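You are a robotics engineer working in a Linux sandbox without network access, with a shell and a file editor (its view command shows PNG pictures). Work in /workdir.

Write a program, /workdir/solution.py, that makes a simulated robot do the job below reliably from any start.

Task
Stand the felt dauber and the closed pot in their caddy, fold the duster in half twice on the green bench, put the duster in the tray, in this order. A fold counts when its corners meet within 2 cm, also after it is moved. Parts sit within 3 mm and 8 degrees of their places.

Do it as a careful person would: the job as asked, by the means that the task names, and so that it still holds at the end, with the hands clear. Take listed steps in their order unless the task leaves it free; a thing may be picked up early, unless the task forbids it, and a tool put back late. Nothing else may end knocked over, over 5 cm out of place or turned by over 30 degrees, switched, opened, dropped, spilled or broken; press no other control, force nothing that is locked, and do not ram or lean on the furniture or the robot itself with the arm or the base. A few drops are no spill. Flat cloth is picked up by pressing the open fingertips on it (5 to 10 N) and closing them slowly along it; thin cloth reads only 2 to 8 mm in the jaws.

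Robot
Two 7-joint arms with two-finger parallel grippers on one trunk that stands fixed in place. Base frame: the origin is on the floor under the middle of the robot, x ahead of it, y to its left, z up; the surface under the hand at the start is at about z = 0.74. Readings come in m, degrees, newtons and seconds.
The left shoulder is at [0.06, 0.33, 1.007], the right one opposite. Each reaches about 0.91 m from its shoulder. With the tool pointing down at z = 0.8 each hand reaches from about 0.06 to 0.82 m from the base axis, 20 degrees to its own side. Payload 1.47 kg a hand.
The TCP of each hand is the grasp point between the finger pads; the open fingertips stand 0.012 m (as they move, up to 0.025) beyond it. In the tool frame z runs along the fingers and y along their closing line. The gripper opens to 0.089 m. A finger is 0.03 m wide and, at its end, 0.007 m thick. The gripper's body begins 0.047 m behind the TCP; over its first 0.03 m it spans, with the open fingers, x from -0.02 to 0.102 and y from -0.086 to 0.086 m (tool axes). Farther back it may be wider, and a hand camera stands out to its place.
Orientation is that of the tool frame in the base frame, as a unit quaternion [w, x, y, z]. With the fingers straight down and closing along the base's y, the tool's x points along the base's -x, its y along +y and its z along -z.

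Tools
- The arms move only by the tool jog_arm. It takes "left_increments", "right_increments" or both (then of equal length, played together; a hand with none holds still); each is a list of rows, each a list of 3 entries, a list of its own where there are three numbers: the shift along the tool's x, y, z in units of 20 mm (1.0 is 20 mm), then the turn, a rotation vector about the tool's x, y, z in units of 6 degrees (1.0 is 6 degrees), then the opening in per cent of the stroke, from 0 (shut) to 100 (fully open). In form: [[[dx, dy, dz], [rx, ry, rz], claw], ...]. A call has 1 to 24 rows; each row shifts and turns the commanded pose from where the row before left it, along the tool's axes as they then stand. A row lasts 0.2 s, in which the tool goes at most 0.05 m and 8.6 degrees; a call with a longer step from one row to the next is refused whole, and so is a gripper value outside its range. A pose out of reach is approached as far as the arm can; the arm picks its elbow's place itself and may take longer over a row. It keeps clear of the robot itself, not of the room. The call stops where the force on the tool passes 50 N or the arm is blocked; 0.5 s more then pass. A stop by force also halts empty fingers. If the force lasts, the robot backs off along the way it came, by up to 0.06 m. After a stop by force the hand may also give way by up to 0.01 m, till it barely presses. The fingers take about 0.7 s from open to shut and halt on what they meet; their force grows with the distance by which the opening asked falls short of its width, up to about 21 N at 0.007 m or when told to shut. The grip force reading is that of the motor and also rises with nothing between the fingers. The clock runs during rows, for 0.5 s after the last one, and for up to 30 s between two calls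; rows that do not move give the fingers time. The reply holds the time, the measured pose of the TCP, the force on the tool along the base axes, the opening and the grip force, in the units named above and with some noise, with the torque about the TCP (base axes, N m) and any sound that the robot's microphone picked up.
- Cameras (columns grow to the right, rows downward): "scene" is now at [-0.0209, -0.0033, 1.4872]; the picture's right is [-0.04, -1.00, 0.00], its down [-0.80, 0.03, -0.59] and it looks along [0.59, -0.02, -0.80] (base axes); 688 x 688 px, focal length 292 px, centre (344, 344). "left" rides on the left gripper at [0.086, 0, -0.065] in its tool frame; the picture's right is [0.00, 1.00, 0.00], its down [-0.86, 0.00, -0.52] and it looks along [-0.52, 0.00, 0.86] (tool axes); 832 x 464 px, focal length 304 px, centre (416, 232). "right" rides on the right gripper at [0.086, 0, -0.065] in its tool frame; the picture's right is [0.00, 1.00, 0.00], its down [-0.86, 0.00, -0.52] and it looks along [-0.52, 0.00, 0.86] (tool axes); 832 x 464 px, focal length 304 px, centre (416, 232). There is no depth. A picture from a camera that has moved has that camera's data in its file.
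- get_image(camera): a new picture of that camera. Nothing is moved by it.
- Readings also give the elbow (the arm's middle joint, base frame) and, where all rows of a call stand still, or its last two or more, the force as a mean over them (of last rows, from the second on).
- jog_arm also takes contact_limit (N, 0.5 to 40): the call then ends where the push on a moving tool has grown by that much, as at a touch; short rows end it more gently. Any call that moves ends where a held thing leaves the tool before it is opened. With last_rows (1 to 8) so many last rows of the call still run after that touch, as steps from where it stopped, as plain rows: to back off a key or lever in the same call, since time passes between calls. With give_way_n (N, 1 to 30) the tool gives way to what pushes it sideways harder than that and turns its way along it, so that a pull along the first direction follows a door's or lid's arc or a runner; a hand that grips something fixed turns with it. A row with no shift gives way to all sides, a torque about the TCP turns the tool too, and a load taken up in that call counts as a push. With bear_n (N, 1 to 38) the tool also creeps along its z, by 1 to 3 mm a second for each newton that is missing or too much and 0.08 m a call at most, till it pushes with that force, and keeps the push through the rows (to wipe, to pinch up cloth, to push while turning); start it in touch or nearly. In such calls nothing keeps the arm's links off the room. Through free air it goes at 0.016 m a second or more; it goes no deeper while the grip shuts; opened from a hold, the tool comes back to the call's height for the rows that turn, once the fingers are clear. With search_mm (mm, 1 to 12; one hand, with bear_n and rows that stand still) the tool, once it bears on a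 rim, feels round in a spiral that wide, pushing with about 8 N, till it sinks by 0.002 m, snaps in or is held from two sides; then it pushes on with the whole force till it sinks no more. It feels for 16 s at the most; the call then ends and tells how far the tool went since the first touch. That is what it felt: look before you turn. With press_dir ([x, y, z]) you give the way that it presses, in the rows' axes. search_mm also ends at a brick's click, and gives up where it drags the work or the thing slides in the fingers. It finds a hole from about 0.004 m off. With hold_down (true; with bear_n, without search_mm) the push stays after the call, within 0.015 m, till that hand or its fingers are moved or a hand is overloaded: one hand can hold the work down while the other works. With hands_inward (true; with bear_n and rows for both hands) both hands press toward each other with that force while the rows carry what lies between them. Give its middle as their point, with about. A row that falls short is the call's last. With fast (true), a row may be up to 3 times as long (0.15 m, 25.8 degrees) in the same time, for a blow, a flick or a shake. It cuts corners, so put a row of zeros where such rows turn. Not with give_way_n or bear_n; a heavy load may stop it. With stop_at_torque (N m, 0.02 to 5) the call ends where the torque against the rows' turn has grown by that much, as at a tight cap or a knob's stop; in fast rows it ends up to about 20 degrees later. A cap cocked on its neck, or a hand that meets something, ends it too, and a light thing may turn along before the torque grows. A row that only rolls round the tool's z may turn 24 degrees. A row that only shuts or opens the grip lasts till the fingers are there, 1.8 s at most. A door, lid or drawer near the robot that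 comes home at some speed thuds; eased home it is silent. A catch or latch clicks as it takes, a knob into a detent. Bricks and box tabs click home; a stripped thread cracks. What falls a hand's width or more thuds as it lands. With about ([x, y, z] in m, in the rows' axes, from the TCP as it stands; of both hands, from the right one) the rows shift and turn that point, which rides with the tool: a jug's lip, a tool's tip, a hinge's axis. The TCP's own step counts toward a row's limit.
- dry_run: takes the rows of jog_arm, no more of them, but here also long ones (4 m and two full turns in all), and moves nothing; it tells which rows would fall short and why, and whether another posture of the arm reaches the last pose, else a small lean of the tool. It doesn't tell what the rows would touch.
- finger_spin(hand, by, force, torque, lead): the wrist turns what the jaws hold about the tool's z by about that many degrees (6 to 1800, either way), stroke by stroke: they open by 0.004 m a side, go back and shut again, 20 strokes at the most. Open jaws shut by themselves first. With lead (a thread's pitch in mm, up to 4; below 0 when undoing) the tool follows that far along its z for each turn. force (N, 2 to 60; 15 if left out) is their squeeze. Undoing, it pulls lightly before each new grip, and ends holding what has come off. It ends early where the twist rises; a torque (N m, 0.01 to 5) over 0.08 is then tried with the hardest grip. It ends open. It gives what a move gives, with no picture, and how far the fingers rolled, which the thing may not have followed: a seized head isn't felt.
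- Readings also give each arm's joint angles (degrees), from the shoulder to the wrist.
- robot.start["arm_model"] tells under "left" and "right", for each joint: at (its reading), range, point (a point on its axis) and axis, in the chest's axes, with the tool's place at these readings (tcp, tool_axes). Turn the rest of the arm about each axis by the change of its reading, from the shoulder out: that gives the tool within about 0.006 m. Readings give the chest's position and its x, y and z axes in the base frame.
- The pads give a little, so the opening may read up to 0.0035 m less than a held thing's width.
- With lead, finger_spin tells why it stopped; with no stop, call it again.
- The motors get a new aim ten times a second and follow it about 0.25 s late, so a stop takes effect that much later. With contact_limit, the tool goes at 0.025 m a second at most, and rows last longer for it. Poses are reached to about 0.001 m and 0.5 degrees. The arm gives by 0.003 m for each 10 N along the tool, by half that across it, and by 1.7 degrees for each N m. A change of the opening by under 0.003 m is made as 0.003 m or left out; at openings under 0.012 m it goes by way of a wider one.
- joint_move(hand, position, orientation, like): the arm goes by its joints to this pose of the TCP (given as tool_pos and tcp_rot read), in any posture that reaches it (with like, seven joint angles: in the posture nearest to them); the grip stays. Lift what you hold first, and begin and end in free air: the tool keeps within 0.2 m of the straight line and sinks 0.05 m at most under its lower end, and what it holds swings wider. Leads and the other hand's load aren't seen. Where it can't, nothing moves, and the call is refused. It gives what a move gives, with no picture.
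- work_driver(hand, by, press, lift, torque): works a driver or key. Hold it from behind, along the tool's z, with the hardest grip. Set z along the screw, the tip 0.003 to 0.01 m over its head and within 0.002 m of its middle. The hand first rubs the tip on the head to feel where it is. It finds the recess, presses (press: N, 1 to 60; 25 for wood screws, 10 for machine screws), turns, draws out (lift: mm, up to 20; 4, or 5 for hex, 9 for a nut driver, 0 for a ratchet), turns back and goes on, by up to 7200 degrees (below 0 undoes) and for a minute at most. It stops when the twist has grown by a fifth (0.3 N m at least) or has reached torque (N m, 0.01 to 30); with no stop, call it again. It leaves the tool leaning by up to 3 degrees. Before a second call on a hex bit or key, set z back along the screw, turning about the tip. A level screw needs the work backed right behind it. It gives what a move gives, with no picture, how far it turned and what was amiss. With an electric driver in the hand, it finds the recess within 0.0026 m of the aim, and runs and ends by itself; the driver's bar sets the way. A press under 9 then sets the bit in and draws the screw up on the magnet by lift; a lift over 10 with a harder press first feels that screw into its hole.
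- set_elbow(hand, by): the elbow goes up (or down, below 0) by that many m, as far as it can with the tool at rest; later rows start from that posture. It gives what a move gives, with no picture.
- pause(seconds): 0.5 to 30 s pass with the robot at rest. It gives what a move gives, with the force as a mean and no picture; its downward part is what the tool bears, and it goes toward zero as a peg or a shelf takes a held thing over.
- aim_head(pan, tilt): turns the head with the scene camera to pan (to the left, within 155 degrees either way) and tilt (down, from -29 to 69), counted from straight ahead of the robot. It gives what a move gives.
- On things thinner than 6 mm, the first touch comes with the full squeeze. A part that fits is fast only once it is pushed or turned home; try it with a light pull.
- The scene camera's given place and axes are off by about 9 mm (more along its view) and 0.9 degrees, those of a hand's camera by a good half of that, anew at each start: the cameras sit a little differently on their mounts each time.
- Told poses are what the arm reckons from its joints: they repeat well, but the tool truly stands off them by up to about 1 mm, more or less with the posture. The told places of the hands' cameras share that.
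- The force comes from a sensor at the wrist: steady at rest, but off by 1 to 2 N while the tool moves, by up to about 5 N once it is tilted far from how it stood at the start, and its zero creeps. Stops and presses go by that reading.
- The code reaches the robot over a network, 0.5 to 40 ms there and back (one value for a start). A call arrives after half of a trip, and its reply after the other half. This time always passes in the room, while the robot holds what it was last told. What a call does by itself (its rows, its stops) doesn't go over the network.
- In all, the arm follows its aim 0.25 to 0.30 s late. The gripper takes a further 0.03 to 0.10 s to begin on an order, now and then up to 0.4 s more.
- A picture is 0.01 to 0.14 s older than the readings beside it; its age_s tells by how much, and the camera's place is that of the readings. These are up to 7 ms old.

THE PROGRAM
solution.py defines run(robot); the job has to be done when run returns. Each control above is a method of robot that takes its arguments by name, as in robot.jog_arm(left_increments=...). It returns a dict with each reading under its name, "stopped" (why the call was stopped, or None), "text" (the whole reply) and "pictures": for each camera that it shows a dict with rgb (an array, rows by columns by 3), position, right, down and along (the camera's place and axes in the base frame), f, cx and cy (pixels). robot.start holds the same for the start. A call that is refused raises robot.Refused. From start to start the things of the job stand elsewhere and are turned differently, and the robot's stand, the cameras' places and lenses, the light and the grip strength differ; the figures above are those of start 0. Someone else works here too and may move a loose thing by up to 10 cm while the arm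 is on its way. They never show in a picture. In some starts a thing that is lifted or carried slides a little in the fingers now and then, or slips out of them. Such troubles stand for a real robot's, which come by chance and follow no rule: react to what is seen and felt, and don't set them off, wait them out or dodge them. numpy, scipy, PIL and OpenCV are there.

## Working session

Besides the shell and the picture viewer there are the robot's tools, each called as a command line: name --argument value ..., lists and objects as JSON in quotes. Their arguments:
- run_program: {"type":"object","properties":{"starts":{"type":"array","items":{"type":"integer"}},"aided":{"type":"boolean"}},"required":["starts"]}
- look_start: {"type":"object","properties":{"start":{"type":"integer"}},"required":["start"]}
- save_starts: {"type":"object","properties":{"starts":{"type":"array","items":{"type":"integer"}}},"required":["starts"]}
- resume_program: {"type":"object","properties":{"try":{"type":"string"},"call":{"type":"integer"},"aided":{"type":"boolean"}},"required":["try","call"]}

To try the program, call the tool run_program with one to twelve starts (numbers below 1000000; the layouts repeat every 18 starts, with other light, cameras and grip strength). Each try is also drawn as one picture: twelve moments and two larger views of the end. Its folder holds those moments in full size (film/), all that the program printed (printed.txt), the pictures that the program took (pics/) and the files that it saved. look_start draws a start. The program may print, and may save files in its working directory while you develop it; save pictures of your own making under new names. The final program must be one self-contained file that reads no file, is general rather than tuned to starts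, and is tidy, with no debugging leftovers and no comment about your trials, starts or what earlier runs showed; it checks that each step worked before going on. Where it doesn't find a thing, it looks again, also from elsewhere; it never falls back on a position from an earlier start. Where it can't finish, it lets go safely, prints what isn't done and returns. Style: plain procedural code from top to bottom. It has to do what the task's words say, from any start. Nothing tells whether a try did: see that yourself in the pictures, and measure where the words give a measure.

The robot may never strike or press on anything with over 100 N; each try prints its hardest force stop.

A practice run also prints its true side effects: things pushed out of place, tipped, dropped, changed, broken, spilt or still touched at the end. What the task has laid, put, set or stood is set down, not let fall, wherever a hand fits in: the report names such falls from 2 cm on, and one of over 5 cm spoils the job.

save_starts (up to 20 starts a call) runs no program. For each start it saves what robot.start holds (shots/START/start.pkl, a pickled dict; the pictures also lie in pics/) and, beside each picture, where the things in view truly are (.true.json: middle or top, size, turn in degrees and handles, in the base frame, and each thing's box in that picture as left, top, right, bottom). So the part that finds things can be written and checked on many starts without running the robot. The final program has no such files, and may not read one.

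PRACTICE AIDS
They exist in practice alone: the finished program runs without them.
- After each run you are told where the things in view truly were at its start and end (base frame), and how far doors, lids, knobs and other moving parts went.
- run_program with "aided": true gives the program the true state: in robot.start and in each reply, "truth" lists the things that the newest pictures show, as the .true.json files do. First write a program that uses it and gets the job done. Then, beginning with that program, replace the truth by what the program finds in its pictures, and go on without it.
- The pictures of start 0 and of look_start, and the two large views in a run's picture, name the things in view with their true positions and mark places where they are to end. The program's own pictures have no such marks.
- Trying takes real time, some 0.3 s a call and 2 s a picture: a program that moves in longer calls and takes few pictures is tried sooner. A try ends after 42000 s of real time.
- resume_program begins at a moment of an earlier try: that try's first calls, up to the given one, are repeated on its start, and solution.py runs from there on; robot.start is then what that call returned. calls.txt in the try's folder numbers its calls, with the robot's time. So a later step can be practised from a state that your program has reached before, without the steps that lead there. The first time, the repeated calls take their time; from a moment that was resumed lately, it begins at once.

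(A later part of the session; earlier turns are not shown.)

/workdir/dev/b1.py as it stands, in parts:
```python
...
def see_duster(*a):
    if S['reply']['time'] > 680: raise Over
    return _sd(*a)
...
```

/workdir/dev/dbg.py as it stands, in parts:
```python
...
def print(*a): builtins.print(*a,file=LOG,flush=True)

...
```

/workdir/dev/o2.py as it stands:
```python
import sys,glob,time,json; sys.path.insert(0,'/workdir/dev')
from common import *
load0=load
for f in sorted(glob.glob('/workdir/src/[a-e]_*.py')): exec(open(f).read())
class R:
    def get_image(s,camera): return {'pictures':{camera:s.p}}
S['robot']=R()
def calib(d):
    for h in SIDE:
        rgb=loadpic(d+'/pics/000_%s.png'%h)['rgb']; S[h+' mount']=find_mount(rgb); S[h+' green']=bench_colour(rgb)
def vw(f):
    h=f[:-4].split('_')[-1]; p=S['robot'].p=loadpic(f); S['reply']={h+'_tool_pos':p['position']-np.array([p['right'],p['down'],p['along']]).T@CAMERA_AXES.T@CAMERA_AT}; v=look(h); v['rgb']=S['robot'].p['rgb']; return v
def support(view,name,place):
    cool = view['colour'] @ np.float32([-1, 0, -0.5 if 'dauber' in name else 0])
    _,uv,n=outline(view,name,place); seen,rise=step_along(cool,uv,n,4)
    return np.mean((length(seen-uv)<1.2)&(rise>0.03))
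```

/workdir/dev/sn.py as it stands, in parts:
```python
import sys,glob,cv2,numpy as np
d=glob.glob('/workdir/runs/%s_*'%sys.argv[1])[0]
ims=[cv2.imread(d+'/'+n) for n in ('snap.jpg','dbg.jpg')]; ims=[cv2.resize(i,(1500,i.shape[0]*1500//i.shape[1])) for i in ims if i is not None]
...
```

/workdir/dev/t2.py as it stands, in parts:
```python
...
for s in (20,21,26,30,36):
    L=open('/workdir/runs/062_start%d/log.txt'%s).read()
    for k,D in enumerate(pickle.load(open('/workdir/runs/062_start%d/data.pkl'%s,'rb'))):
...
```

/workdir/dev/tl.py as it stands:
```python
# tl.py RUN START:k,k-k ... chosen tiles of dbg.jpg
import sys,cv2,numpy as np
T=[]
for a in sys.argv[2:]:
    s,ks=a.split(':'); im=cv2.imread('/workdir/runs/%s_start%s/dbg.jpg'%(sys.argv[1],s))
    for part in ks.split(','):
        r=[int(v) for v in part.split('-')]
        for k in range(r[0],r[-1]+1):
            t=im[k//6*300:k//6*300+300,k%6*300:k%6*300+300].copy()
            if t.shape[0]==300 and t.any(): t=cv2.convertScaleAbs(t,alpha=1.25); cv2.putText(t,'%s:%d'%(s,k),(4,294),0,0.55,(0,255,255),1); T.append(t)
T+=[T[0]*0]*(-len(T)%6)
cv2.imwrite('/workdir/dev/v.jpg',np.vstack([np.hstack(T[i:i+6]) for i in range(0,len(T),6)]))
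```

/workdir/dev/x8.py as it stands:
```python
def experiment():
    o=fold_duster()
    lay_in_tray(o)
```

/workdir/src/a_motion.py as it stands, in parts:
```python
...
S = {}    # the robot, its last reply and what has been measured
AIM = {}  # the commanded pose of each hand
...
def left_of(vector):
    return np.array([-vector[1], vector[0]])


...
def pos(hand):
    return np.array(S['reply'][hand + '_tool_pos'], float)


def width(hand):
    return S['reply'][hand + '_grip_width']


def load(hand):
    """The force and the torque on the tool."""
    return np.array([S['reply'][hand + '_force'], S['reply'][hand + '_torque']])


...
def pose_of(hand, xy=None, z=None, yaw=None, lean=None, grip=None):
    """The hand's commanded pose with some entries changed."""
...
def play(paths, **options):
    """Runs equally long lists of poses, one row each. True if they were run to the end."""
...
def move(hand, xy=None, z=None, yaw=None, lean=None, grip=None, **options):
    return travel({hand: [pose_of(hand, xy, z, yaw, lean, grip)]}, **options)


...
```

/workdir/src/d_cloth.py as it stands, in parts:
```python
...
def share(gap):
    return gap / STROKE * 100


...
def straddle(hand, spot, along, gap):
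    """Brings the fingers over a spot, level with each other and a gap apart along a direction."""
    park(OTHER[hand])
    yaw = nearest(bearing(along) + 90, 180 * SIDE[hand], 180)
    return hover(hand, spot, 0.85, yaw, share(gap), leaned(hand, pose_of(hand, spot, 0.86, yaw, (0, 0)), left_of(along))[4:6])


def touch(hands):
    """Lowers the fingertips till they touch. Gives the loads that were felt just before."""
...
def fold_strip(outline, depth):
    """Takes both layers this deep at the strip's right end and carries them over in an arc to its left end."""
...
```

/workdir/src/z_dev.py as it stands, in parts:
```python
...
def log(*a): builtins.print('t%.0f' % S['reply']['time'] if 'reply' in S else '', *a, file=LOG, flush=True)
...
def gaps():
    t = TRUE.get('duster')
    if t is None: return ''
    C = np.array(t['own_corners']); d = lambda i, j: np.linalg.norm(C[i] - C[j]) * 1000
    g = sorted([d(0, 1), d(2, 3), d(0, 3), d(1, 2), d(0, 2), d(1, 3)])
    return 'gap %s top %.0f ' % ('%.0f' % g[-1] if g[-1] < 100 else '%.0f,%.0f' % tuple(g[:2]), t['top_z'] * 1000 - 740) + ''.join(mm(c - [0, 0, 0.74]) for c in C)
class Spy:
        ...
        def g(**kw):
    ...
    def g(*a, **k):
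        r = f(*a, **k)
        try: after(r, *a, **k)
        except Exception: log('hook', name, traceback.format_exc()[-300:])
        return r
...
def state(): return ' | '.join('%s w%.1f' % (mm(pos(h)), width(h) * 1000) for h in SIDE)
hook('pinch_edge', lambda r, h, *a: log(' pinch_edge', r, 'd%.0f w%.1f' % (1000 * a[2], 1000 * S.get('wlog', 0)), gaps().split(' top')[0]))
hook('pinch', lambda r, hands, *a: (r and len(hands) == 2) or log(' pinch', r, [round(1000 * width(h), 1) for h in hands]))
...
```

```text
truly, parts that move: postal carton right wall turns from 90 (shut) to 0 (open) degrees: 2 at the start, 2 to 2 on the way, 2 at the end; postal carton back wall turns from 90 (shut) to 0 (open) degrees: 178 at the start, 178 to 178 on the way, 178 at the end; postal carton back top flap turns from 90 (shut) to 0 (open) degrees: 0 at the start, 0 to 0 on the way, 0 at the end; postal carton back bottom flap turns from 90 (shut) to 0 (open) degrees: 0 at the start, 0 to 0 on the way, 0 at the end; postal carton left wall turns from 90 (shut) to 0 (open) degrees: 2 at the start, 2 to 2 on the way, 2 at the end; postal carton left top flap turns from 90 (shut) to 0 (open) degrees: 0 at the start, 0 to 0 on the way, 0 at the end; postal carton front bottom flap turns from 90 (shut) to 0 (open) degrees: 0 at the start, 0 to 0 on the way, 0 at the end
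Not done: time.

start 44: the program ran to its end; ended at 706 s after 361 calls; force stops 0; side effects: none; picture: runs/063_start44/film.png
truly, at the start (base frame, m): caddy middle [0.555, -0.335, 0.748], turned -90.0 degrees; turned pot middle [0.569, -0.099, 0.759], turned 23.0 degrees; turned lid middle [0.452, -0.361, 0.756], turned -164.0 degrees; felt dauber middle [0.513, -0.217, 0.767], turned -41.0 degrees; duster middle [0.57, 0.064, 0.757], its own corners [[0.614, 0.089, 0.741], [0.664, 0.023, 0.756], [0.46, 0.037, 0.741], [0.566, 0.152, 0.741]], 29% lying open; green bench top [0.74, -0.42, 0.74], turned 180.0 degrees; tray top [0.739, -0.306, 0.745], turned -83.0 degrees; red candle middle [0.458, -0.473, 0.78], turned -90.0 degrees; maple pillar middle [0.512, -0.473, 0.822], turned -90.0 degrees; red candle middle [0.458, -0.521, 0.78], turned -90.0 degrees; maple pillar middle [0.512, -0.521, 0.822], turned -90.0 degrees; red candle middle [0.458, -0.569, 0.78], turned -90.0 degrees; maple pillar middle [0.512, -0.569, 0.822], turned -90.0 degrees; pillar rack middle [0.485, -0.545, 0.752], turned -90.0 degrees; red tape gun middle [0.604, 0.35, 0.769], turned 0.0 degrees
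truly, at the end (base frame, m): caddy middle [0.556, -0.334, 0.748], turned -91.0 degrees; turned pot middle [0.557, -0.306, 0.763], turned 23.0 degrees; turned lid middle [0.557, -0.306, 0.79], turned -165.0 degrees; felt dauber middle [0.555, -0.377, 0.771], turned -40.0 degrees; duster middle [0.64, 0.001, 0.742], its own corners [[0.483, -0.148, 0.743], [0.787, -0.154, 0.741], [0.798, 0.147, 0.741], [0.488, 0.154, 0.746]], 96% lying open; green bench top [0.74, -0.42, 0.74], turned 180.0 degrees; tray top [0.739, -0.306, 0.745], turned -83.0 degrees; maple pillar middle [0.512, -0.569, 0.822], turned -90.0 degrees; maple pillar middle [0.512, -0.521, 0.822], turned -90.0 degrees; maple pillar middle [0.512, -0.617, 0.822], turned -90.0 degrees; maple pillar middle [0.512, -0.473, 0.822], turned -90.0 degrees; red candle middle [0.458, -0.569, 0.78], turned -90.0 degrees; red candle middle [0.458, -0.521, 0.78], turned -90.0 degrees; red candle middle [0.458, -0.617, 0.78], turned -90.0 degrees; red candle middle [0.458, -0.473, 0.78], turned -90.0 degrees; turned tree middle [0.458, -0.696, 0.783], turned -90.0 degrees
truly, parts that move: postal carton right bottom flap turns from 90 (shut) to 0 (open) degrees: -0 at the start, -0 to -0 on the way, -0 at the end; postal carton back bottom flap turns from 90 (shut) to 0 (open) degrees: 0 at the start, 0 to 0 on the way, 0 at the end; postal carton right wall turns from 90 (shut) to 0 (open) degrees: 2 at the start, 2 to 2 on the way, 2 at the end; postal carton back wall turns from 90 (shut) to 0 (open) degrees: 178 at the start, 178 to 178 on the way, 178 at the end; postal carton front bottom flap turns from 90 (shut) to 0 (open) degrees: 0 at the start, 0 to 0 on the way, 0 at the end; postal carton left bottom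 flap turns from 90 (shut) to 0 (open) degrees: 0 at the start, 0 to 0 on the way, 0 at the end; postal carton left wall turns from 90 (shut) to 0 (open) degrees: 2 at the start, 2 to 2 on the way, 2 at the end; postal carton back top flap turns from 90 (shut) to 0 (open) degrees: 0 at the start, 0 to 0 on the way, 0 at the end
Not done: time.

start 45: the program ran to its end; ended at 751 s after 393 calls; force stops 0; side effects: none; picture: runs/063_start45/film.png
truly, at the start (base frame, m): caddy middle [0.55, -0.15, 0.748], turned -90.0 degrees; turned pot middle [0.454, -0.072, 0.759], turned 52.0 degrees; turned lid middle [0.629, 0.04, 0.756], turned -150.0 degrees; felt dauber middle [0.463, -0.211, 0.767], turned 125.0 degrees; duster middle [0.57, 0.16, 0.759], its own corners [[0.598, 0.207, 0.743], [0.664, 0.144, 0.766], [0.479, 0.098, 0.741], [0.52, 0.248, 0.743]], 28% lying open; green bench top [0.74, -0.27, 0.74], turned 180.0 degrees; tray top [0.726, -0.149, 0.745], turned -101.0 degrees; maple pillar middle [0.512, -0.323, 0.822], turned -90.0 degrees; red candle middle [0.458, -0.323, 0.78], turned -90.0 degrees; maple pillar middle [0.512, -0.371, 0.822], turned -90.0 degrees; red candle middle [0.458, -0.371, 0.78], turned -90.0 degrees; maple pillar middle [0.512, -0.419, 0.822], turned -90.0 degrees; red candle middle [0.458, -0.419, 0.78], turned -90.0 degrees; pillar rack middle [0.485, -0.395, 0.752], turned -90.0 degrees; maple pillar middle [0.512, -0.467, 0.822], turned -90.0 degrees; red candle middle [0.458, -0.467, 0.78], turned -90.0 degrees
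truly, at the end (base frame, m): caddy middle [0.551, -0.151, 0.748], turned -90.0 degrees; turned pot middle [0.552, -0.123, 0.763], turned 51.0 degrees; turned lid middle [0.552, -0.123, 0.79], turned -149.0 degrees; felt dauber middle [0.552, -0.194, 0.771], turned 125.0 degrees; duster middle [0.507, 0.171, 0.755], its own corners [[0.622, 0.186, 0.741], [0.639, 0.191, 0.755], [0.385, 0.263, 0.741], [0.537, 0.177, 0.768]], 28% lying open; green bench top [0.74, -0.27, 0.74], turned 180.0 degrees; tray top [0.738, -0.133, 0.745], turned -97.0 degrees; fan shaft middle [0.458, -0.734, 0.825], turned -90.0 degrees; maple pillar middle [0.512, -0.467, 0.822], turned -90.0 degrees; turned tree middle [0.458, -0.546, 0.783], turned -90.0 degrees; turned tree middle [0.458, -0.593, 0.783], turned -90.0 degrees; turned tree middle [0.458, -0.64, 0.783], turned -90.0 degrees; maple pillar middle [0.512, -0.419, 0.822], turned -90.0 degrees; red candle middle [0.458, -0.467, 0.78], turned -90.0 degrees; turned tree middle [0.458, -0.687, 0.783], turned -90.0 degrees; red candle middle [0.458, -0.419, 0.78], turned -90.0 degrees
truly, parts that move: postal carton right bottom flap turns from 90 (shut) to 0 (open) degrees: -0 at the start, -0 to -0 on the way, -0 at the end; postal carton back bottom flap turns from 90 (shut) to 0 (open) degrees: 0 at the start, 0 to 0 on the way, 0 at the end; postal carton back wall turns from 90 (shut) to 0 (open) degrees: 178 at the start, 178 to 178 on the way, 178 at the end; postal carton back top flap turns from 90 (shut) to 0 (open) degrees: 0 at the start, 0 to 0 on the way, 0 at the end; postal carton front bottom flap turns from 90 (shut) to 0 (open) degrees: 0 at the start, 0 to 0 on the way, 0 at the end
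Not done: time.

start 46: the program ran to its end; ended at 725 s after 354 calls; force stops 0; side effects: none; picture: runs/063_start46/film.png
truly, at the start (base frame, m): caddy middle [0.469, -0.256, 0.748], turned -92.0 degrees; turned pot middle [0.392, -0.113, 0.759], turned -137.0 degrees; turned lid middle [0.342, -0.277, 0.756], turned -88.0 degrees; felt dauber middle [0.331, -0.351, 0.767], turned -37.0 degrees; duster middle [0.56, 0.101, 0.76], its own corners [[0.599, 0.137, 0.745], [0.66, 0.079, 0.76], [0.456, 0.049, 0.741], [0.549, 0.181, 0.743]], 28% lying open; green bench top [0.64, -0.37, 0.74], turned 180.0 degrees; tray top [0.647, -0.24, 0.745], turned -88.0 degrees; maple pillar middle [0.412, -0.423, 0.822], turned -90.0 degrees; maple pillar middle [0.412, -0.471, 0.822], turned -90.0 degrees; red candle middle [0.358, -0.423, 0.78], turned -90.0 degrees; maple pillar middle [0.412, -0.519, 0.822], turned -90.0 degrees; red candle middle [0.358, -0.471, 0.78], turned -90.0 degrees; red candle middle [0.358, -0.519, 0.78], turned -90.0 degrees; maple pillar middle [0.412, -0.567, 0.822], turned -90.0 degrees; pillar rack middle [0.385, -0.495, 0.752], turned -90.0 degrees; red candle middle [0.358, -0.567, 0.78], turned -90.0 degrees
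truly, at the end (base frame, m): caddy middle [0.469, -0.256, 0.748], turned -92.0 degrees; turned pot middle [0.47, -0.228, 0.763], turned -136.0 degrees; turned lid middle [0.471, -0.228, 0.79], turned -88.0 degrees; felt dauber middle [0.468, -0.299, 0.771], turned -37.0 degrees; duster middle [0.649, 0.084, 0.746], its own corners [[0.705, 0.228, 0.745], [0.525, 0.047, 0.751], [0.688, -0.084, 0.741], [0.7, 0.215, 0.741]], 46% lying open; green bench top [0.64, -0.37, 0.74], turned 180.0 degrees; tray top [0.647, -0.24, 0.745], turned -88.0 degrees; maple pillar middle [0.412, -0.567, 0.822], turned -90.0 degrees; maple pillar middle [0.412, -0.519, 0.822], turned -90.0 degrees; maple pillar middle [0.412, -0.471, 0.822], turned -90.0 degrees; maple pillar middle [0.412, -0.423, 0.822], turned -90.0 degrees; red candle middle [0.358, -0.567, 0.78], turned -90.0 degrees; red candle middle [0.358, -0.519, 0.78], turned -90.0 degrees; turned tree middle [0.358, -0.646, 0.783], turned -90.0 degrees; red candle middle [0.358, -0.471, 0.78], turned -90.0 degrees; postal carton back bottom flap middle [0.391, 0.6, 0.751], turned to 0.0 degrees (shut 90.0, open 0.0)
truly, parts that move: postal carton right bottom flap turns from 90 (shut) to 0 (open) degrees: -0 at the start, -0 to -0 on the way, -0 at the end; postal carton right wall turns from 90 (shut) to 0 (open) degrees: 2 at the start, 2 to 2 on the way, 2 at the end; postal carton back bottom flap turns from 90 (shut) to 0 (open) degrees: 0 at the start, 0 to 0 on the way, 0 at the end; postal carton back wall turns from 90 (shut) to 0 (open) degrees: 178 at the start, 178 to 178 on the way, 178 at the end; postal carton back top flap turns from 90 (shut) to 0 (open) degrees: 0 at the start, 0 to 0 on the way, 0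 at the end; postal carton front bottom flap turns from 90 (shut) to 0 (open) degrees: 0 at the start, 0 to 0 on the way, 0 at the end; postal carton left bottom flap turns from 90 (shut) to 0 (open) degrees: 0 at the start, 0 to 0 on the way, 0 at the end; postal carton left wall turns from 90 (shut) to 0 (open) degrees: 2 at the start, 2 to 2 on the way, 2 at the end
Not done: time.

start 47: the program ran to its end; ended at 715 s after 371 calls; force stops 2, the hardest at 56 N; side effects: none; picture: runs/063_start47/film.png
truly, at the start (base frame, m): caddy middle [0.335, -0.141, 0.748], turned -95.0 degrees; turned pot middle [0.237, -0.301, 0.759], turned 61.0 degrees; turned lid middle [0.231, -0.189, 0.756], turned -128.0 degrees; felt dauber middle [0.345, -0.034, 0.767], turned 106.0 degrees; duster middle [0.373, 0.157, 0.758], its own corners [[0.406, 0.203, 0.741], [0.467, 0.12, 0.763], [0.27, 0.104, 0.741], [0.341, 0.233, 0.741]], 27% lying open; green bench top [0.54, -0.32, 0.74], turned 180.0 degrees; tray top [0.54, -0.164, 0.745], turned -68.0 degrees; maple pillar middle [0.312, -0.373, 0.822], turned -90.0 degrees; maple pillar middle [0.312, -0.421, 0.822], turned -90.0 degrees; vane wheel middle [0.478, -0.43, 0.763], turned -90.0 degrees; maple pillar middle [0.312, -0.469, 0.822], turned -90.0 degrees; maple pillar middle [0.312, -0.517, 0.822], turned -90.0 degrees; red candle middle [0.258, -0.373, 0.78], turned -90.0 degrees; red candle middle [0.258, -0.421, 0.78], turned -90.0 degrees; pillar rack middle [0.285, -0.445, 0.752], turned -90.0 degrees; tray middle [0.54, -0.164, 0.755], turned -68.0 degrees
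truly, at the end (base frame, m): caddy middle [0.292, -0.154, 0.748], turned -69.0 degrees; turned pot middle [0.283, -0.127, 0.763], turned 86.0 degrees; turned lid middle [0.283, -0.127, 0.79], turned -104.0 degrees; felt dauber middle [0.307, -0.194, 0.771], turned 130.0 degrees; duster middle [0.487, 0.16, 0.751], its own corners [[0.561, 0.011, 0.741], [0.664, 0.263, 0.76], [0.366, 0.329, 0.741], [0.343, 0.079, 0.761]], 76% lying open; green bench top [0.54, -0.32, 0.74], turned 180.0 degrees; tray top [0.387, -0.002, 0.745], turned -71.0 degrees; maple pillar middle [0.312, -0.517, 0.822], turned -90.0 degrees; maple pillar middle [0.312, -0.469, 0.822], turned -90.0 degrees; maple pillar middle [0.312, -0.421, 0.822], turned -90.0 degrees; red tape gun middle [0.404, 0.45, 0.769], turned 0.0 degrees; pyramid base middle [0.445, -0.64, 0.755], turned -90.0 degrees; postal carton right wall middle [0.38, 0.62, 0.744], turned to 2.0 degrees (shut 90.0, open 0.0); maple pillar middle [0.312, -0.373, 0.822], turned -90.0 degrees; postal carton back wall middle [0.38, 0.65, 0.751], turned to 178.0 degrees (shut 90.0, open 0.0); postal carton back top flap middle [0.469, 0.65, 0.751], turned to 0.0 degrees (shut 90.0, open 0.0)
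truly, parts that move: postal carton right wall turns from 90 (shut) to 0 (open) degrees: 2 at the start, 2 to 2 on the way, 2 at the end; postal carton right top flap turns from 90 (shut) to 0 (open) degrees: -0 at the start, -0 to -0 on the way, -0 at the end; postal carton back wall turns from 90 (shut) to 0 (open) degrees: 178 at the start, 178 to 178 on the way, 178 at the end; postal carton back top flap turns from 90 (shut) to 0 (open) degrees: 0 at the start, 0 to 0 on the way, 0 at the end; postal carton right bottom flap turns from 90 (shut) to 0 (open) degrees: -0 at the start, -0 to -0 on the way, -0 at the end; postal carton back bottom flap turns from 90 (shut) to 0 (open) degrees: 0 at the start, 0 to 0 on the way, 0 at the end; postal carton left wall turns from 90 (shut) to 0 (open) degrees: 2 at the start, 2 to 2 on the way, 2 at the end; postal carton left top flap turns from 90 (shut) to 0 (open) degrees: 0 at the start, 0 to 0 on the way, 0 at the end
Not done: time.

start 54: the program ran to its end; ended at 716 s after 353 calls; force stops 0; side effects: none; picture: runs/063_start54/film.png
truly, at the start (base frame, m): caddy middle [0.496, -0.263, 0.748], turned -86.0 degrees; turned pot middle [0.501, -0.103, 0.759], turned -87.0 degrees; turned lid middle [0.41, -0.083, 0.756], turned -51.0 degrees; felt dauber middle [0.403, -0.231, 0.767], turned -127.0 degrees; duster middle [0.547, 0.089, 0.759], its own corners [[0.579, 0.126, 0.743], [0.646, 0.093, 0.761], [0.447, 0.03, 0.741], [0.511, 0.157, 0.744]], 25% lying open; green bench top [0.69, -0.37, 0.74], turned 180.0 degrees; tray top [0.69, -0.236, 0.745], turned -115.0 degrees; maple pillar middle [0.462, -0.423, 0.822], turned -90.0 degrees; maple pillar middle [0.462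, -0.471, 0.822], turned -90.0 degrees; red candle middle [0.408, -0.423, 0.78], turned -90.0 degrees; red candle middle [0.408, -0.471, 0.78], turned -90.0 degrees; maple pillar middle [0.462, -0.519, 0.822], turned -90.0 degrees; red candle middle [0.408, -0.519, 0.78], turned -90.0 degrees; pillar rack middle [0.435, -0.495, 0.752], turned -90.0 degrees; maple pillar middle [0.462, -0.567, 0.822], turned -90.0 degrees; red tape gun middle [0.554, 0.4, 0.769], turned 0.0 degrees
truly, at the end (base frame, m): caddy middle [0.496, -0.264, 0.748], turned -87.0 degrees; turned pot middle [0.495, -0.235, 0.763], turned -87.0 degrees; turned lid middle [0.495, -0.235, 0.79], turned -52.0 degrees; felt dauber middle [0.498, -0.307, 0.771], turned -126.0 degrees; duster middle [0.49, 0.101, 0.755], its own corners [[0.6, 0.1, 0.746], [0.564, 0.067, 0.741], [0.529, 0.019, 0.741], [0.439, 0.101, 0.754]], 23% lying open; green bench top [0.69, -0.37, 0.74], turned 180.0 degrees; tray top [0.69, -0.236, 0.745], turned -115.0 degrees; maple pillar middle [0.462, -0.567, 0.822], turned -90.0 degrees; maple pillar middle [0.462, -0.519, 0.822], turned -90.0 degrees; maple pillar middle [0.462, -0.471, 0.822], turned -90.0 degrees; maple pillar middle [0.462, -0.423, 0.822], turned -90.0 degrees; red candle middle [0.408, -0.567, 0.78], turned -90.0 degrees; red candle middle [0.408, -0.519, 0.78], turned -90.0 degrees; turned tree middle [0.408, -0.646, 0.783], turned -90.0 degrees; red candle middle [0.408, -0.471, 0.78], turned -90.0 degrees; turned tree middle [0.408, -0.693, 0.783], turned -90.0 degrees
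truly, parts that move: postal carton right bottom flap turns from 90 (shut) to 0 (open) degrees: -0 at the start, -0 to -0 on the way, -0 at the end; postal carton back bottom flap turns from 90 (shut) to 0 (open) degrees: 0 at the start, 0 to 0 on the way, 0 at the end; postal carton right wall turns from 90 (shut) to 0 (open) degrees: 2 at the start, 2 to 2 on the way, 2 at the end; postal carton back wall turns from 90 (shut) to 0 (open) degrees: 178 at the start, 178 to 178 on the way, 178 at the end; postal carton back top flap turns from 90 (shut) to 0 (open) degrees: 0 at the start, 0 to 0 on the way, 0 at the end; postal carton front bottom flap turns from 90 (shut) to 0 (open) degrees: 0 at the start, 0 to 0 on the way, 0 at the end; postal carton left bottom flap turns from 90 (shut) to 0 (open) degrees: 0 at the start, 0 to 0 on the way, 0 at the end; postal carton left wall turns from 90 (shut) to 0 (open) degrees: 2 at the start, 2 to 2 on the way, 2 at the end
Not done: time.
```

```bash
cd /workdir/dev; cat > ls.py <<'E'
# ls.py RUN [starts] : one compact line a start
import sys,glob,re
for d in sorted(glob.glob('/workdir/runs/%s_*'%sys.argv[1])):
    s=d.split('start')[1]
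    if sys.argv[2:] and s not in sys.argv[2:]: continue
    out=[];k=0
    for l in open(d+'/log.txt'):
        l=re.sub(r'^t\d+ +','',l.strip()); g=re.search(r'gap ([\d,]+)',l); g='g'+g.group(1) if g else ''
        if l.startswith('T '): out.append('[%d:%s%s]'%(k,l[3:7].lstrip('0'),' '+g if g else '')); k+=1
        elif l.startswith('pinch_edge'): out.append('PE%s(%s)'%('' if 'True' in l else 'x',' '.join(l.split()[2:4])))
        elif l.startswith('pinch'): out.append('p'+l.split('[')[1][:-1].replace(' ',''))
        elif l.startswith('span'): 
            if 'None' in l: out.append('lost')
        elif l.startswith('STOP') and 'left the tool' not in l: out.append('STOP')
        elif l.startswith('SHORT'): out.append('short')
        elif l.startswith('STOW') and 'False' in l: out.append(l)
        elif l.startswith('UNROLL'): out.append('U' if 'True' in l else 'u')
        elif l.split()[0] in ('SPREAD','SHAKE_OUT','FOLD_SHEET','FOLD_STRIP','SLIDE','DRAW_IN','SMOOTH','PAT','DO_JOB','abandon','LAY_IN_TRAY'): out.append({'SPREAD':'S','SHAKE_OUT':'K','FOLD_SHEET':'F1','FOLD_STRIP':'F2'}.get(l.split()[0],l.split()[0].lower()))
    print(s,' '.join(out))
E
python3 ls.py 063
```

```text
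37 [0:.27] S [1:.73] S [2:.92] U [3:1.00] F1 [4:.52 g4,5] PEx(d42 w3.7) F2 [5:.50 g6,8] [6:.49 g6,8] S [7:.45 g3,4] S [8:.47 g1,4] S [9:.58] S [10:.56] S [11:.55] S [12:.50] S [13:.56] S
38 [0:.28] S [1:.66] S [2:.87] U [3:1.00] F1 [4:.52 g6,8] PE(d42 w7.3) F2 [5:.26 g11] pat [6:.26 g8] slide [7:.26 g8] PE(d50 w10.9) draw_in [8:.30 g36] lay_in_tray [9:.19 g36] [10:.30 g36] p2.6 K [11:.33] S [12:.34 g15,51] S [13:.31] S [14:.49] S [15:.38 g18,29] S
39 [0:.30] S [1:.64] S [2:.94] U [3:1.01] F1 [4:.52 g1,6] PEx(d42 w4.1) F2 [5:.50] [6:.50] S [7:.47 g5,6] S [8:.51] S [9:.49] S [10:.85] U [11:.97] U [12:.98] u S [13:.94] U
40 [0:.27] S [1:.68] S [2:.91] U [3:.99] u S [4:.92] U [5:.91] U [6:.91] U [7:.91] u S [8:.89] U [9:.92] U [10:.92] U [11:.92] U [12:.92] U [13:.92] S [14:.92] U
41 [0:.27] S [1:.71] S [2:.92] U [3:1.00] F1 [4:.52 g6,8] PE(d42 w7.2) F2 [5:.26 g10] pat [6:.26 g9] slide [7:.26 g8] PE(d50 w11.8) draw_in [8:.27 g24] smooth [9:.27 g21] smooth [10:.26 g10] pat [11:.26 g10] lay_in_tray do_job
42 [0:.25] p3.6 K [1:.22] p6.8 p6.0 p2.4 K [2:.24] p2.4 K [3:.24] p6.8 p6.4 p4.4 K [4:.18] p2.8 K [5:.29] S [6:.24] S [7:.37] S [8:.49] S [9:.83] U [10:.93] u S [11:.88] U [12:.96] U
43 [0:.27] S [1:.76] U [2:.78] U [3:.78] u S [4:.86] U [5:.87] U [6:.86] U [7:.87] U [8:.87] U [9:.87] S [10:.90] U [11:1.00] F1 [12:.53 g5,7] PEx(d42 w3.9) F2 [13:.51 g4,16] [14:.51 g4,16] PEx(d46 w10.3) F2 [15:.50 g4,22] [16:.50 g4,22] S [17:.94] U
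44 [0:.30] S [1:.69] S [2:.92] U [3:1.00] F1 [4:.52 g2,6] PE(d42 w8.2) F2 [5:.26 g35] pat [6:.26 g39] [7:.26 g39] p2.7 K [8:.25] S [9:.36] S short short [10:.58] S [11:.47] short S [12:.82] U [13:.86] u S [14:.96] U
45 [0:.29] S [1:.53] short S [2:.92] U [3:.99] F1 [4:.52 g5,10] PE(d42 w6.7) F2 [5:.26 g15] pat [6:.26 g15] slide [7:.27 g14] PE(d50 w12.0) draw_in [8:.27 g28] smooth [9:.27 g22] smooth [10:.27 g9] pat short short [11:.27 g10] lay_in_tray [12:.21 g10] [13:.27 g10] p2.0 K [14:.25] p2.7 K [15:.29] p2.0 K [16:.26] p0.0 p5.3 p4.5 K [17:.29] p2.0 K [18:.28] p6.5 p7.5 p6.7 K
46 [0:.30] S [1:.62] S [2:.95] U [3:1.00] F1 [4:.52 g6,17] PEx(d42 w4.8) F2 [5:.49 g7,17] [6:.49 g7,17] S [7:.42 g2,16] S [8:.44 g22,25] S [9:.43] S [10:.43 g3,30] S [11:.41 g3,18] S [12:.48 g25,32] S [13:.48 g32,34] S
47 [0:.26] S [1:.72] S [2:.94] U [3:1.01] F1 [4:.52 g6,6] PE(d42 w6.5) F2 [5:.26 g20] pat [6:.26 g16] slide [7:.26 g15] PEx(d50 w2.7) draw_in [8:.25 g14] PE(d50 w7.6) draw_in [9:.27 g17] slide [10:.30] lay_in_tray [11:.19] p1.9 K [12:.38] p1.9 K [13:.28] S [14:.55] STOP abandon S [15:.59] STOP S [16:.79] U
54 [0:.26] S [1:.72] S short short [2:.92] U [3:.95] u S [4:.92] U [5:1.01] F1 [6:.53 g13,36] PEx(d42 w2.0) F2 [7:.52 g14,30] [8:.52 g14,30] PE(d46 w9.2) F2 [9:.28 g47] pat [10:.28 g45] [11:.27 g45] p5.4 p2.0 K [12:.21] p8.2 p5.4 p2.0 K [13:.23] p4.4 K [14:.20] p8.2 p6.5 p6.8 K [15:.22] p2.4 K
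```

```bash
cd /workdir/dev; python3 tl.py 063 37:4,5 39:5,12 43:13,15 40:3,4,7,9 43:3,5 44:5,6 38:7,8 45:8,11 47:7,8,9,10 54:3,6; grep -v " find " ../runs/063_start47/log.txt | grep -n "STOP" | cut -c1-200; grep -h "SHORT" ../runs/063_start{44,45,54}/log.txt | cut -c1-260
```

```text
62:t607   STOP jog_arm stopped in row 20 (right hand): the force on the tool passed its limit at 56 N (the readings are from after the stop); the commanded pose is now the measured on
67:t665   STOP jog_arm stopped in row 6 (right hand): the force on the tool passed its limit at 50 N (the readings are from after the stop); the commanded pose is now the measured one
t473   SHORT ['row 1 (row 1: joint 4 at its end (1 is at the shoulder); short by 0.032 m and 3.0 degrees)'] {'left': [0.78, 0.12, 1.12, 269.55, 30.71, -9.0, 55.0]}
t475   SHORT ['row 1 (row 1: joint 4 at its end (1 is at the shoulder); short by 0.011 m and 1.0 degrees)'] {'left': [0.79, 0.12, 1.12, 269.27, 30.48, -9.06, 55.0]}
t567   SHORT [' far as the arm can: row 8 (row 8: the arm is stretched; short by 0.005 m and 0.0 degrees)'] {'left': [0.78, 0.12, 0.77, 270.72, 5.75, -1.7, 55.0], 'right': [0.78, -0.11, 0.77, -89.77, 6.68, 2.09, 55.0]}
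t183   SHORT [' far as the arm can: row 8 (row 8: the arm is stretched; short by 0.005 m and 0.0 degrees)'] {'left': [0.78, 0.3, 0.77, 270.31, 0.0, 0.0, 55.0], 'right': [0.78, 0.04, 0.77, -89.53, 18.61, 9.74, 55.0]}
t450   SHORT [' far as the arm can: row 4 (row 4: the arm is stretched; short by 0.011 m and 0.0 degrees)'] {'right': [0.77, -0.07, 0.98, -270.09, 0.2, 46.13, 0.0]}
t452   SHORT [' far as the arm can: row 1 (row 1: the arm is stretched; short by 0.012 m and 0.0 degrees)'] {'right': [0.77, -0.06, 0.98, -269.91, -0.62, 45.69, 0.0]}
t198   SHORT ['row 1 (row 1: joint 4 at its end (1 is at the shoulder); short by 0.022 m and 2.0 degrees)'] {'right': [0.78, -0.03, 1.06, -90.35, 27.64, 11.67, 55.0]}
t199   SHORT [' row 1 (row 1: joint 4 at its end (1 is at the shoulder); short by 0.01 m and 1.0 degrees)'] {'right': [0.78, -0.03, 1.06, -90.25, 28.61, 11.96, 55.0]}
```

View /workdir/dev/v.jpg

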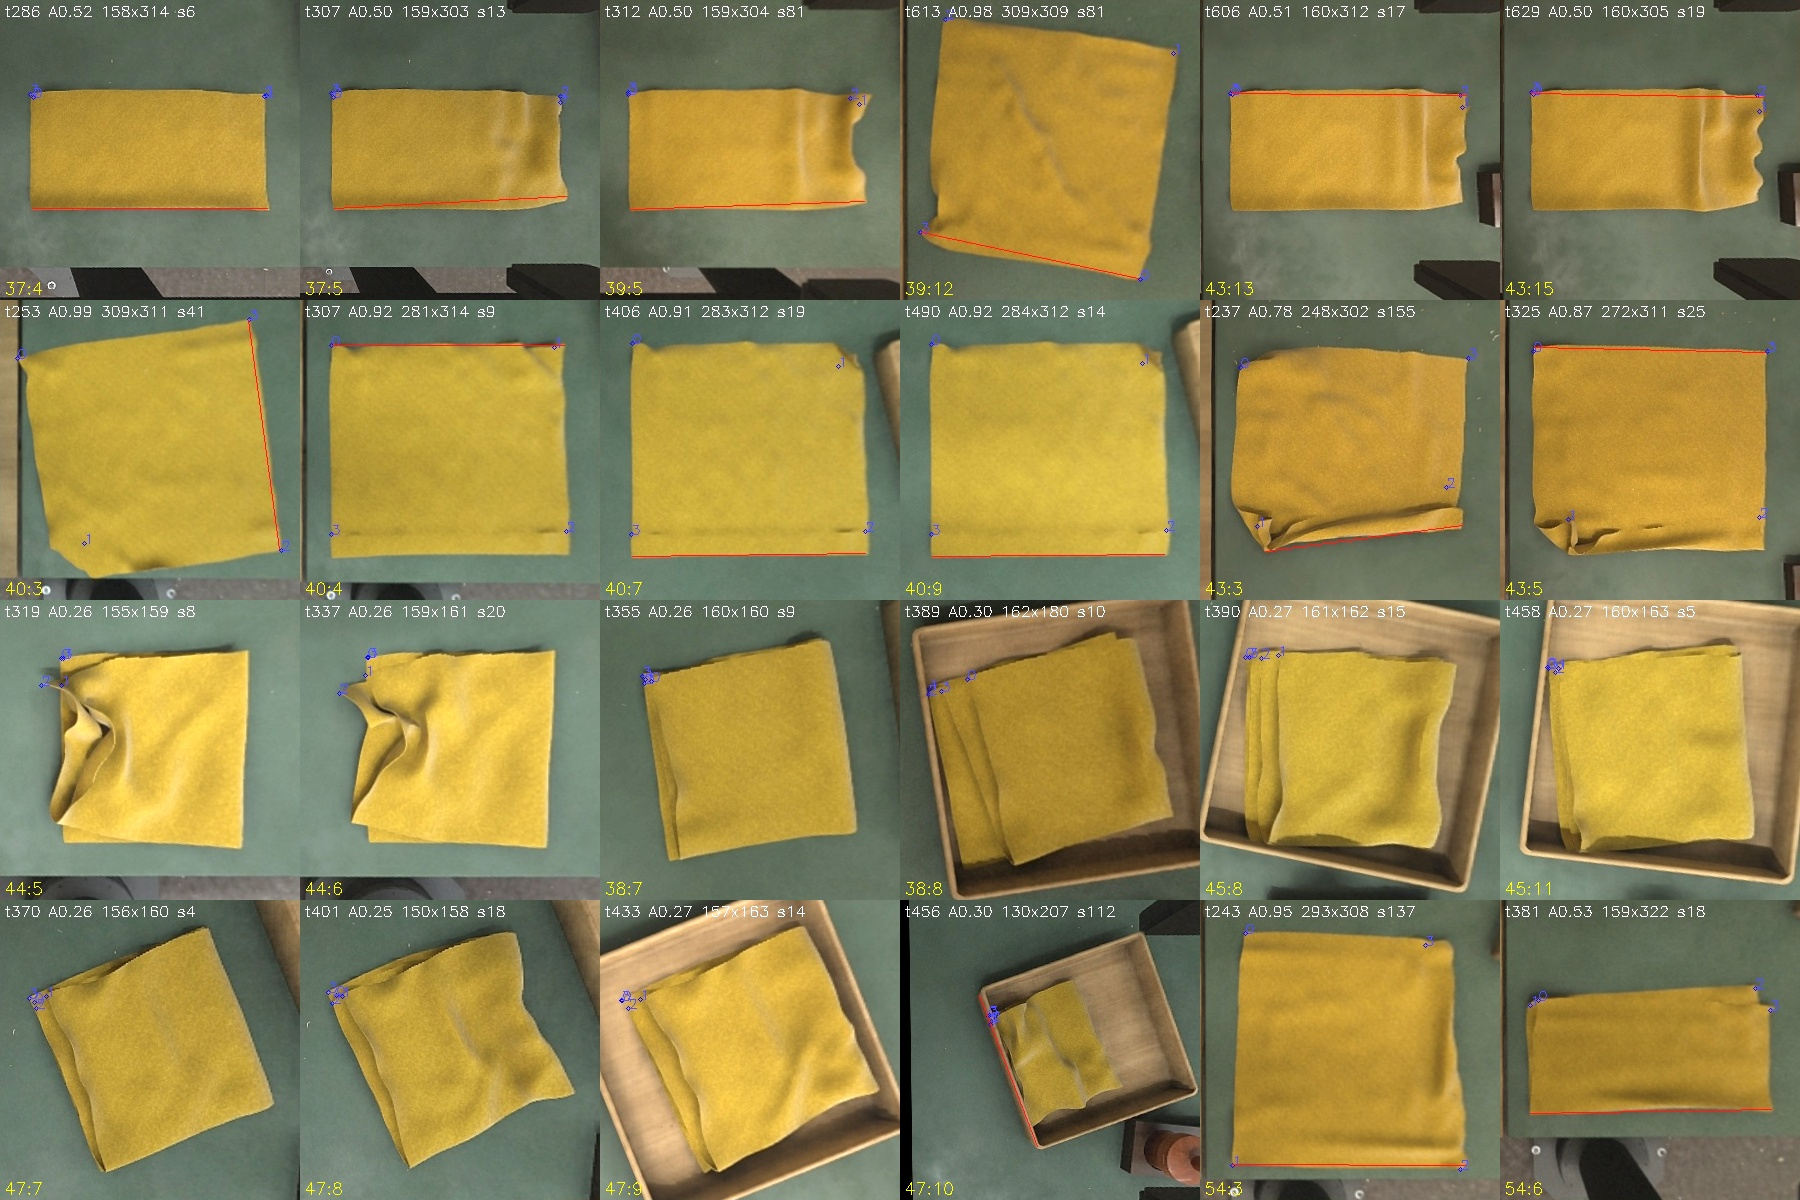

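```bash
cd /workdir/dev; grep -n "^def snap" -A22 xc.py; cat sn.py | head -12; grep -n "snap\|spy" x7.py x9.py x6.py | head -8; python3 resume.py 063_start37 4 x8.py; grep -h "pinch_edge" ../runs/037_*/log.txt | sed 's/([-0-9 ]*)//g' | cut -c1-70 | head -20
```

```text
2:def snap(hand,tag):
3-    p=S['robot'].get_image(camera=hand)['pictures'][hand]['rgb']
4-    im=cv2.convertScaleAbs(np.ascontiguousarray(p[164:464,216:616,::-1]),alpha=1.4); cv2.putText(im,tag+' w%.1f'%(1000*width(hand)),(4,16),0,0.55,(255,255,255),1); SN.append(im)
5-    r=SN+[im*0]*(-len(SN)%4); cv2.imwrite('snap.jpg',np.vstack([np.hstack(r[k:k+4]) for k in range(0,len(r),4)]))
6-    log('  ',tag,mm(pos(hand)),'w%.1f'%(1000*width(hand)),gaps())
7-def wipe(hand,a,b,h,**o):
8-    yaw=nearest(bearing(b-a)+90,180*SIDE[hand],180)
9-    hover(hand,a,0.85,yaw,0)
10-    travel({hand:[pose_of(hand,z=0.765+h)]},0.02)
11-    travel({hand:[pose_of(hand,b)]},0.012,**o); rise(hand,0.86); log('  wiped',gaps())
12-def carry_test(outline,side,depth=0.05,thick=0.003):
13-    middles = sides_of(outline)[0]
14-    crease = np.argmin(middles @ side)
15-    inward = unit(middles[crease - 2] - middles[crease])
16-    pinch_edge('right', middles[crease], inward, depth, thick); snap('right','pinched')
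17-    way = heading(nearest(AT['tray'][3], -90, 90))
18-    yaw = AIM['right'][3] + nearest(bearing(way) - bearing(-inward), 0)
19-    p0=AIM['right'][:2].copy()
20-    travel({'right':[pose_of('right', p0+0.01*inward, 0.8, lean=(0, 0))]},0.018); snap('right','up')
21-    travel({'right':[pose_of('right', p0+0.04*inward, 0.95, lean=(0, 0))]},0.018); snap('right','hung')
22-    slope = ((-0.13, 0.95), (-0.13, 0.95), (-0.1, 0.92), (-0.04, 0.86), (0.02, 0.81), (0.05, 0.79), (0.06, 0.778))
23-    travel({'right': [leaned('right', pose_of('right', AT['tray'][:2] + s * way, z, yaw, (0, 0))) for s, z in slope]}, 0.018); snap('right','laid')
24-    move('right',grip=25,rest=1); snap('right','open')
import sys,glob,cv2,numpy as np
d=glob.glob('/workdir/runs/%s_*'%sys.argv[1])[0]
ims=[cv2.imread(d+'/'+n) for n in ('snap.jpg','dbg.jpg')]; ims=[cv2.resize(i,(1500,i.shape[0]*1500//i.shape[1])) for i in ims if i is not None]
cv2.imwrite('/workdir/dev/v.jpg',np.vstack(ims))
x7.py:2:def snap(hand,tag):
x7.py:5:    r=SN+[im*0]*(-len(SN)%4); cv2.imwrite('snap.jpg',np.vstack([np.hstack(r[k:k+4]) for k in range(0,len(r),4)]))
x7.py:16:    pinch_edge('right', middles[crease], inward, depth, thick); snap('right','pinched')
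x7.py:20:    travel({'right':[pose_of('right', p0+0.01*inward, 0.8, lean=(0, 0))]},0.018); snap('right','up')
x7.py:21:    travel({'right':[pose_of('right', p0+0.04*inward, 0.95, lean=(0, 0))]},0.018); snap('right','hung')
x7.py:23:    travel({'right': [leaned('right', pose_of('right', AT['tray'][:2] + s * way, z, yaw, (0, 0))) for s, z in slope]}, 0.018); snap('right','laid')
x7.py:24:    move('right',grip=25,rest=1); snap('right','open')
x7.py:25:    rise('right',0.82); snap('right','off')
['155 285.7 s get_image\n']
```

```bash
cd /workdir/dev; cat > xs.py <<'E'
SN=[]
def snap(hand,tag):
    p=S['robot'].get_image(camera=hand)['pictures'][hand]['rgb']
    im=cv2.convertScaleAbs(cv2.resize(np.ascontiguousarray(p[224:444,266:566,::-1]),(375,275)),alpha=1.4); cv2.putText(im,tag+' w%.1f'%(1000*width(hand)),(4,16),0,0.55,(255,255,255),1); SN.append(im)
    r=SN+[im*0]*(-len(SN)%4); cv2.imwrite('snap.jpg',np.vstack([np.hstack(r[k:k+4]) for k in range(0,len(r),4)]))
    log('  ',tag,'z%.1f'%(pos(hand)[2]*1000-765),'w%.1f'%(1000*width(hand)),load(hand).round(2).tolist(),gaps().split(' top')[0])
E
cat xs.py > x10.py; cat >> x10.py <<'E'
def pinch_edge(hand, edge, inward, depth, least, most):
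    span, tilt = depth + 0.007, 1.5
    straddle(hand, edge + inward * (depth - span / 2), inward, span)
    roll = AIM[hand][4:6].copy()
    move(hand, lean=roll + tilt * inward)
    idle = touch([hand])[0]
    for _ in range(3):
        play({hand: [pose_of(hand, lean=roll + tilt * inward)] * 5}, bear_n=10)
        force, torque = load(hand) - idle
        uneven = -(torque[:2] @ left_of(inward) + 0.02 * force[:2] @ inward) / max(force[2], 5) / (span + 0.007) - 0.05
        log('uneven %.2f tilt %.1f'%(uneven,tilt))
        if abs(uneven) < 0.15:
            break
        tilt += 1.6 * np.clip(uneven, -0.5, 0.5)
    pinned = AIM[hand][:2] + inward * span / 2
    def drawn_to(gaps):
        return {hand: [pose_of(hand, pinned - inward * gap / 2, lean=roll + tilt * span / max(gap, 0.02) * inward, grip=share(gap)) for gap in gaps]}
    snap(hand,'down')
    G=np.r_[np.linspace(span, 0, 9)[1:], 0, 0]
    for g in (G[:2],G[2:3],G[3:4],G[4:5],G[5:6],G[6:]):
        play(drawn_to(g), bear_n=10); snap(hand,'close')
    move(hand,z=AIM[hand][2]+0.01); snap(hand,'up')
    return True
def experiment():
    o=see_duster(S['patch']); fold_strip(o,0.042); see_duster(S['patch'] + [-0.06, 0.08], 0.97)
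E
python3 resume.py 063_start37 4 x10.py
```

```text
['155 285.7 s get_image\n']
```

resume_program --try "063_start37" --call 155 --aided true

```text
start 37: the program ran to its end; ended at 319 s after 32 calls; force stops 0; side effects: none; picture: runs/064_start37/film.png
truly, at the start (base frame, m): caddy middle [0.397, -0.249, 0.748], turned -96.0 degrees; turned pot middle [0.304, -0.088, 0.759], turned -106.0 degrees; turned lid middle [0.295, -0.236, 0.756], turned -151.0 degrees; felt dauber middle [0.398, -0.358, 0.767], turned 32.0 degrees; duster middle [0.403, 0.031, 0.756], its own corners [[0.436, 0.053, 0.741], [0.491, -0.007, 0.764], [0.294, -0.011, 0.741], [0.383, 0.107, 0.741]], 26% lying open; green bench top [0.59, -0.37, 0.74], turned 180.0 degrees; tray top [0.581, -0.246, 0.745], turned -82.0 degrees; maple pillar middle [0.362, -0.423, 0.822], turned -90.0 degrees; maple pillar middle [0.362, -0.471, 0.822], turned -90.0 degrees; maple pillar middle [0.362, -0.519, 0.822], turned -90.0 degrees; maple pillar middle [0.362, -0.567, 0.822], turned -90.0 degrees; red candle middle [0.308, -0.423, 0.78], turned -90.0 degrees; red candle middle [0.308, -0.471, 0.78], turned -90.0 degrees; vane wheel middle [0.528, -0.48, 0.763], turned -90.0 degrees; red candle middle [0.308, -0.519, 0.78], turned -90.0 degrees; pillar rack middle [0.335, -0.495, 0.752], turned -90.0 degrees
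truly, at the end (base frame, m): caddy middle [0.396, -0.25, 0.748], turned -95.0 degrees; turned pot middle [0.399, -0.222, 0.763], turned -105.0 degrees; turned lid middle [0.399, -0.222, 0.79], turned -150.0 degrees; felt dauber middle [0.393, -0.293, 0.771], turned 33.0 degrees; duster middle [0.4, 0.147, 0.747], its own corners [[0.47, 0.218, 0.741], [0.468, 0.21, 0.757], [0.467, 0.213, 0.755], [0.475, 0.219, 0.742]], 25% lying open; green bench top [0.59, -0.37, 0.74], turned 180.0 degrees; tray top [0.581, -0.246, 0.745], turned -82.0 degrees; maple pillar middle [0.362, -0.567, 0.822], turned -90.0 degrees; maple pillar middle [0.362, -0.519, 0.822], turned -90.0 degrees; maple pillar middle [0.362, -0.471, 0.822], turned -90.0 degrees; maple pillar middle [0.362, -0.423, 0.822], turned -90.0 degrees; red candle middle [0.308, -0.567, 0.78], turned -90.0 degrees; red candle middle [0.308, -0.519, 0.78], turned -90.0 degrees; red tape gun middle [0.454, 0.4, 0.769], turned 0.0 degrees; turned tree middle [0.308, -0.646, 0.783], turned -90.0 degrees; red candle middle [0.308, -0.471, 0.78], turned -90.0 degrees
truly, parts that move: postal carton back wall turns from 90 (shut) to 0 (open) degrees: 178 at the start, 178 to 178 on the way, 178 at the end; postal carton back bottom flap turns from 90 (shut) to 0 (open) degrees: 0 at the start, 0 to 0 on the way, 0 at the end; postal carton back top flap turns from 90 (shut) to 0 (open) degrees: 0 at the start, 0 to 0 on the way, 0 at the end; postal carton front bottom flap turns from 90 (shut) to 0 (open) degrees: 0 at the start, 0 to 0 on the way, 0 at the end; postal carton left wall turns from 90 (shut) to 0 (open) degrees: 2 at the start, 2 to 2 on the way, 2 at the end
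```

```bash
cd /workdir/dev; python3 sn.py 064; cut -c1-150 ../runs/064_*/log.txt
```

```text
t288 T A0.52 158x313 s6 gap 4,5 top 14 (471 220 1)(474 -91 1)(472 -88 2)(475 223 1)
t297 uneven 0.12 tilt 1.5
t297    down z-1.6 w49.6 [[-1.5, 2.0, 9.2], [0.13, 0.06, 0.0]] gap 4,5
t298    close z-0.3 w37.7 [[0.2, -3.6, 9.0], [-0.1, 0.09, 0.05]] gap 3,6
t299    close z0.3 w31.3 [[-0.2, -4.2, 9.1], [-0.18, 0.01, 0.02]] gap 4,4
t300    close z0.8 w25.2 [[1.1, -5.4, 10.1], [-0.27, 0.03, 0.01]] gap 3,4
t301    close z1.0 w19.0 [[0.6, -5.7, 10.3], [-0.22, -0.03, -0.01]] gap 4,4
t301    close z0.7 w13.6 [[-0.1, -3.7, 9.4], [-0.14, -0.04, -0.03]] gap 4,4
t303    close z0.4 w4.1 [[-0.4, -2.6, 10.3], [0.05, -0.06, -0.01]] gap 5,16
t304    up z4.5 w3.7 [[0.3, 0.1, 0.6], [0.0, 0.05, 0.0]] gap 5,16
t313 FOLD_STRIP  
t318 T A0.26 158x159 s6 gap 19 top 29 (470 218 1)(468 210 17)(467 213 15)(475 219 2)
```

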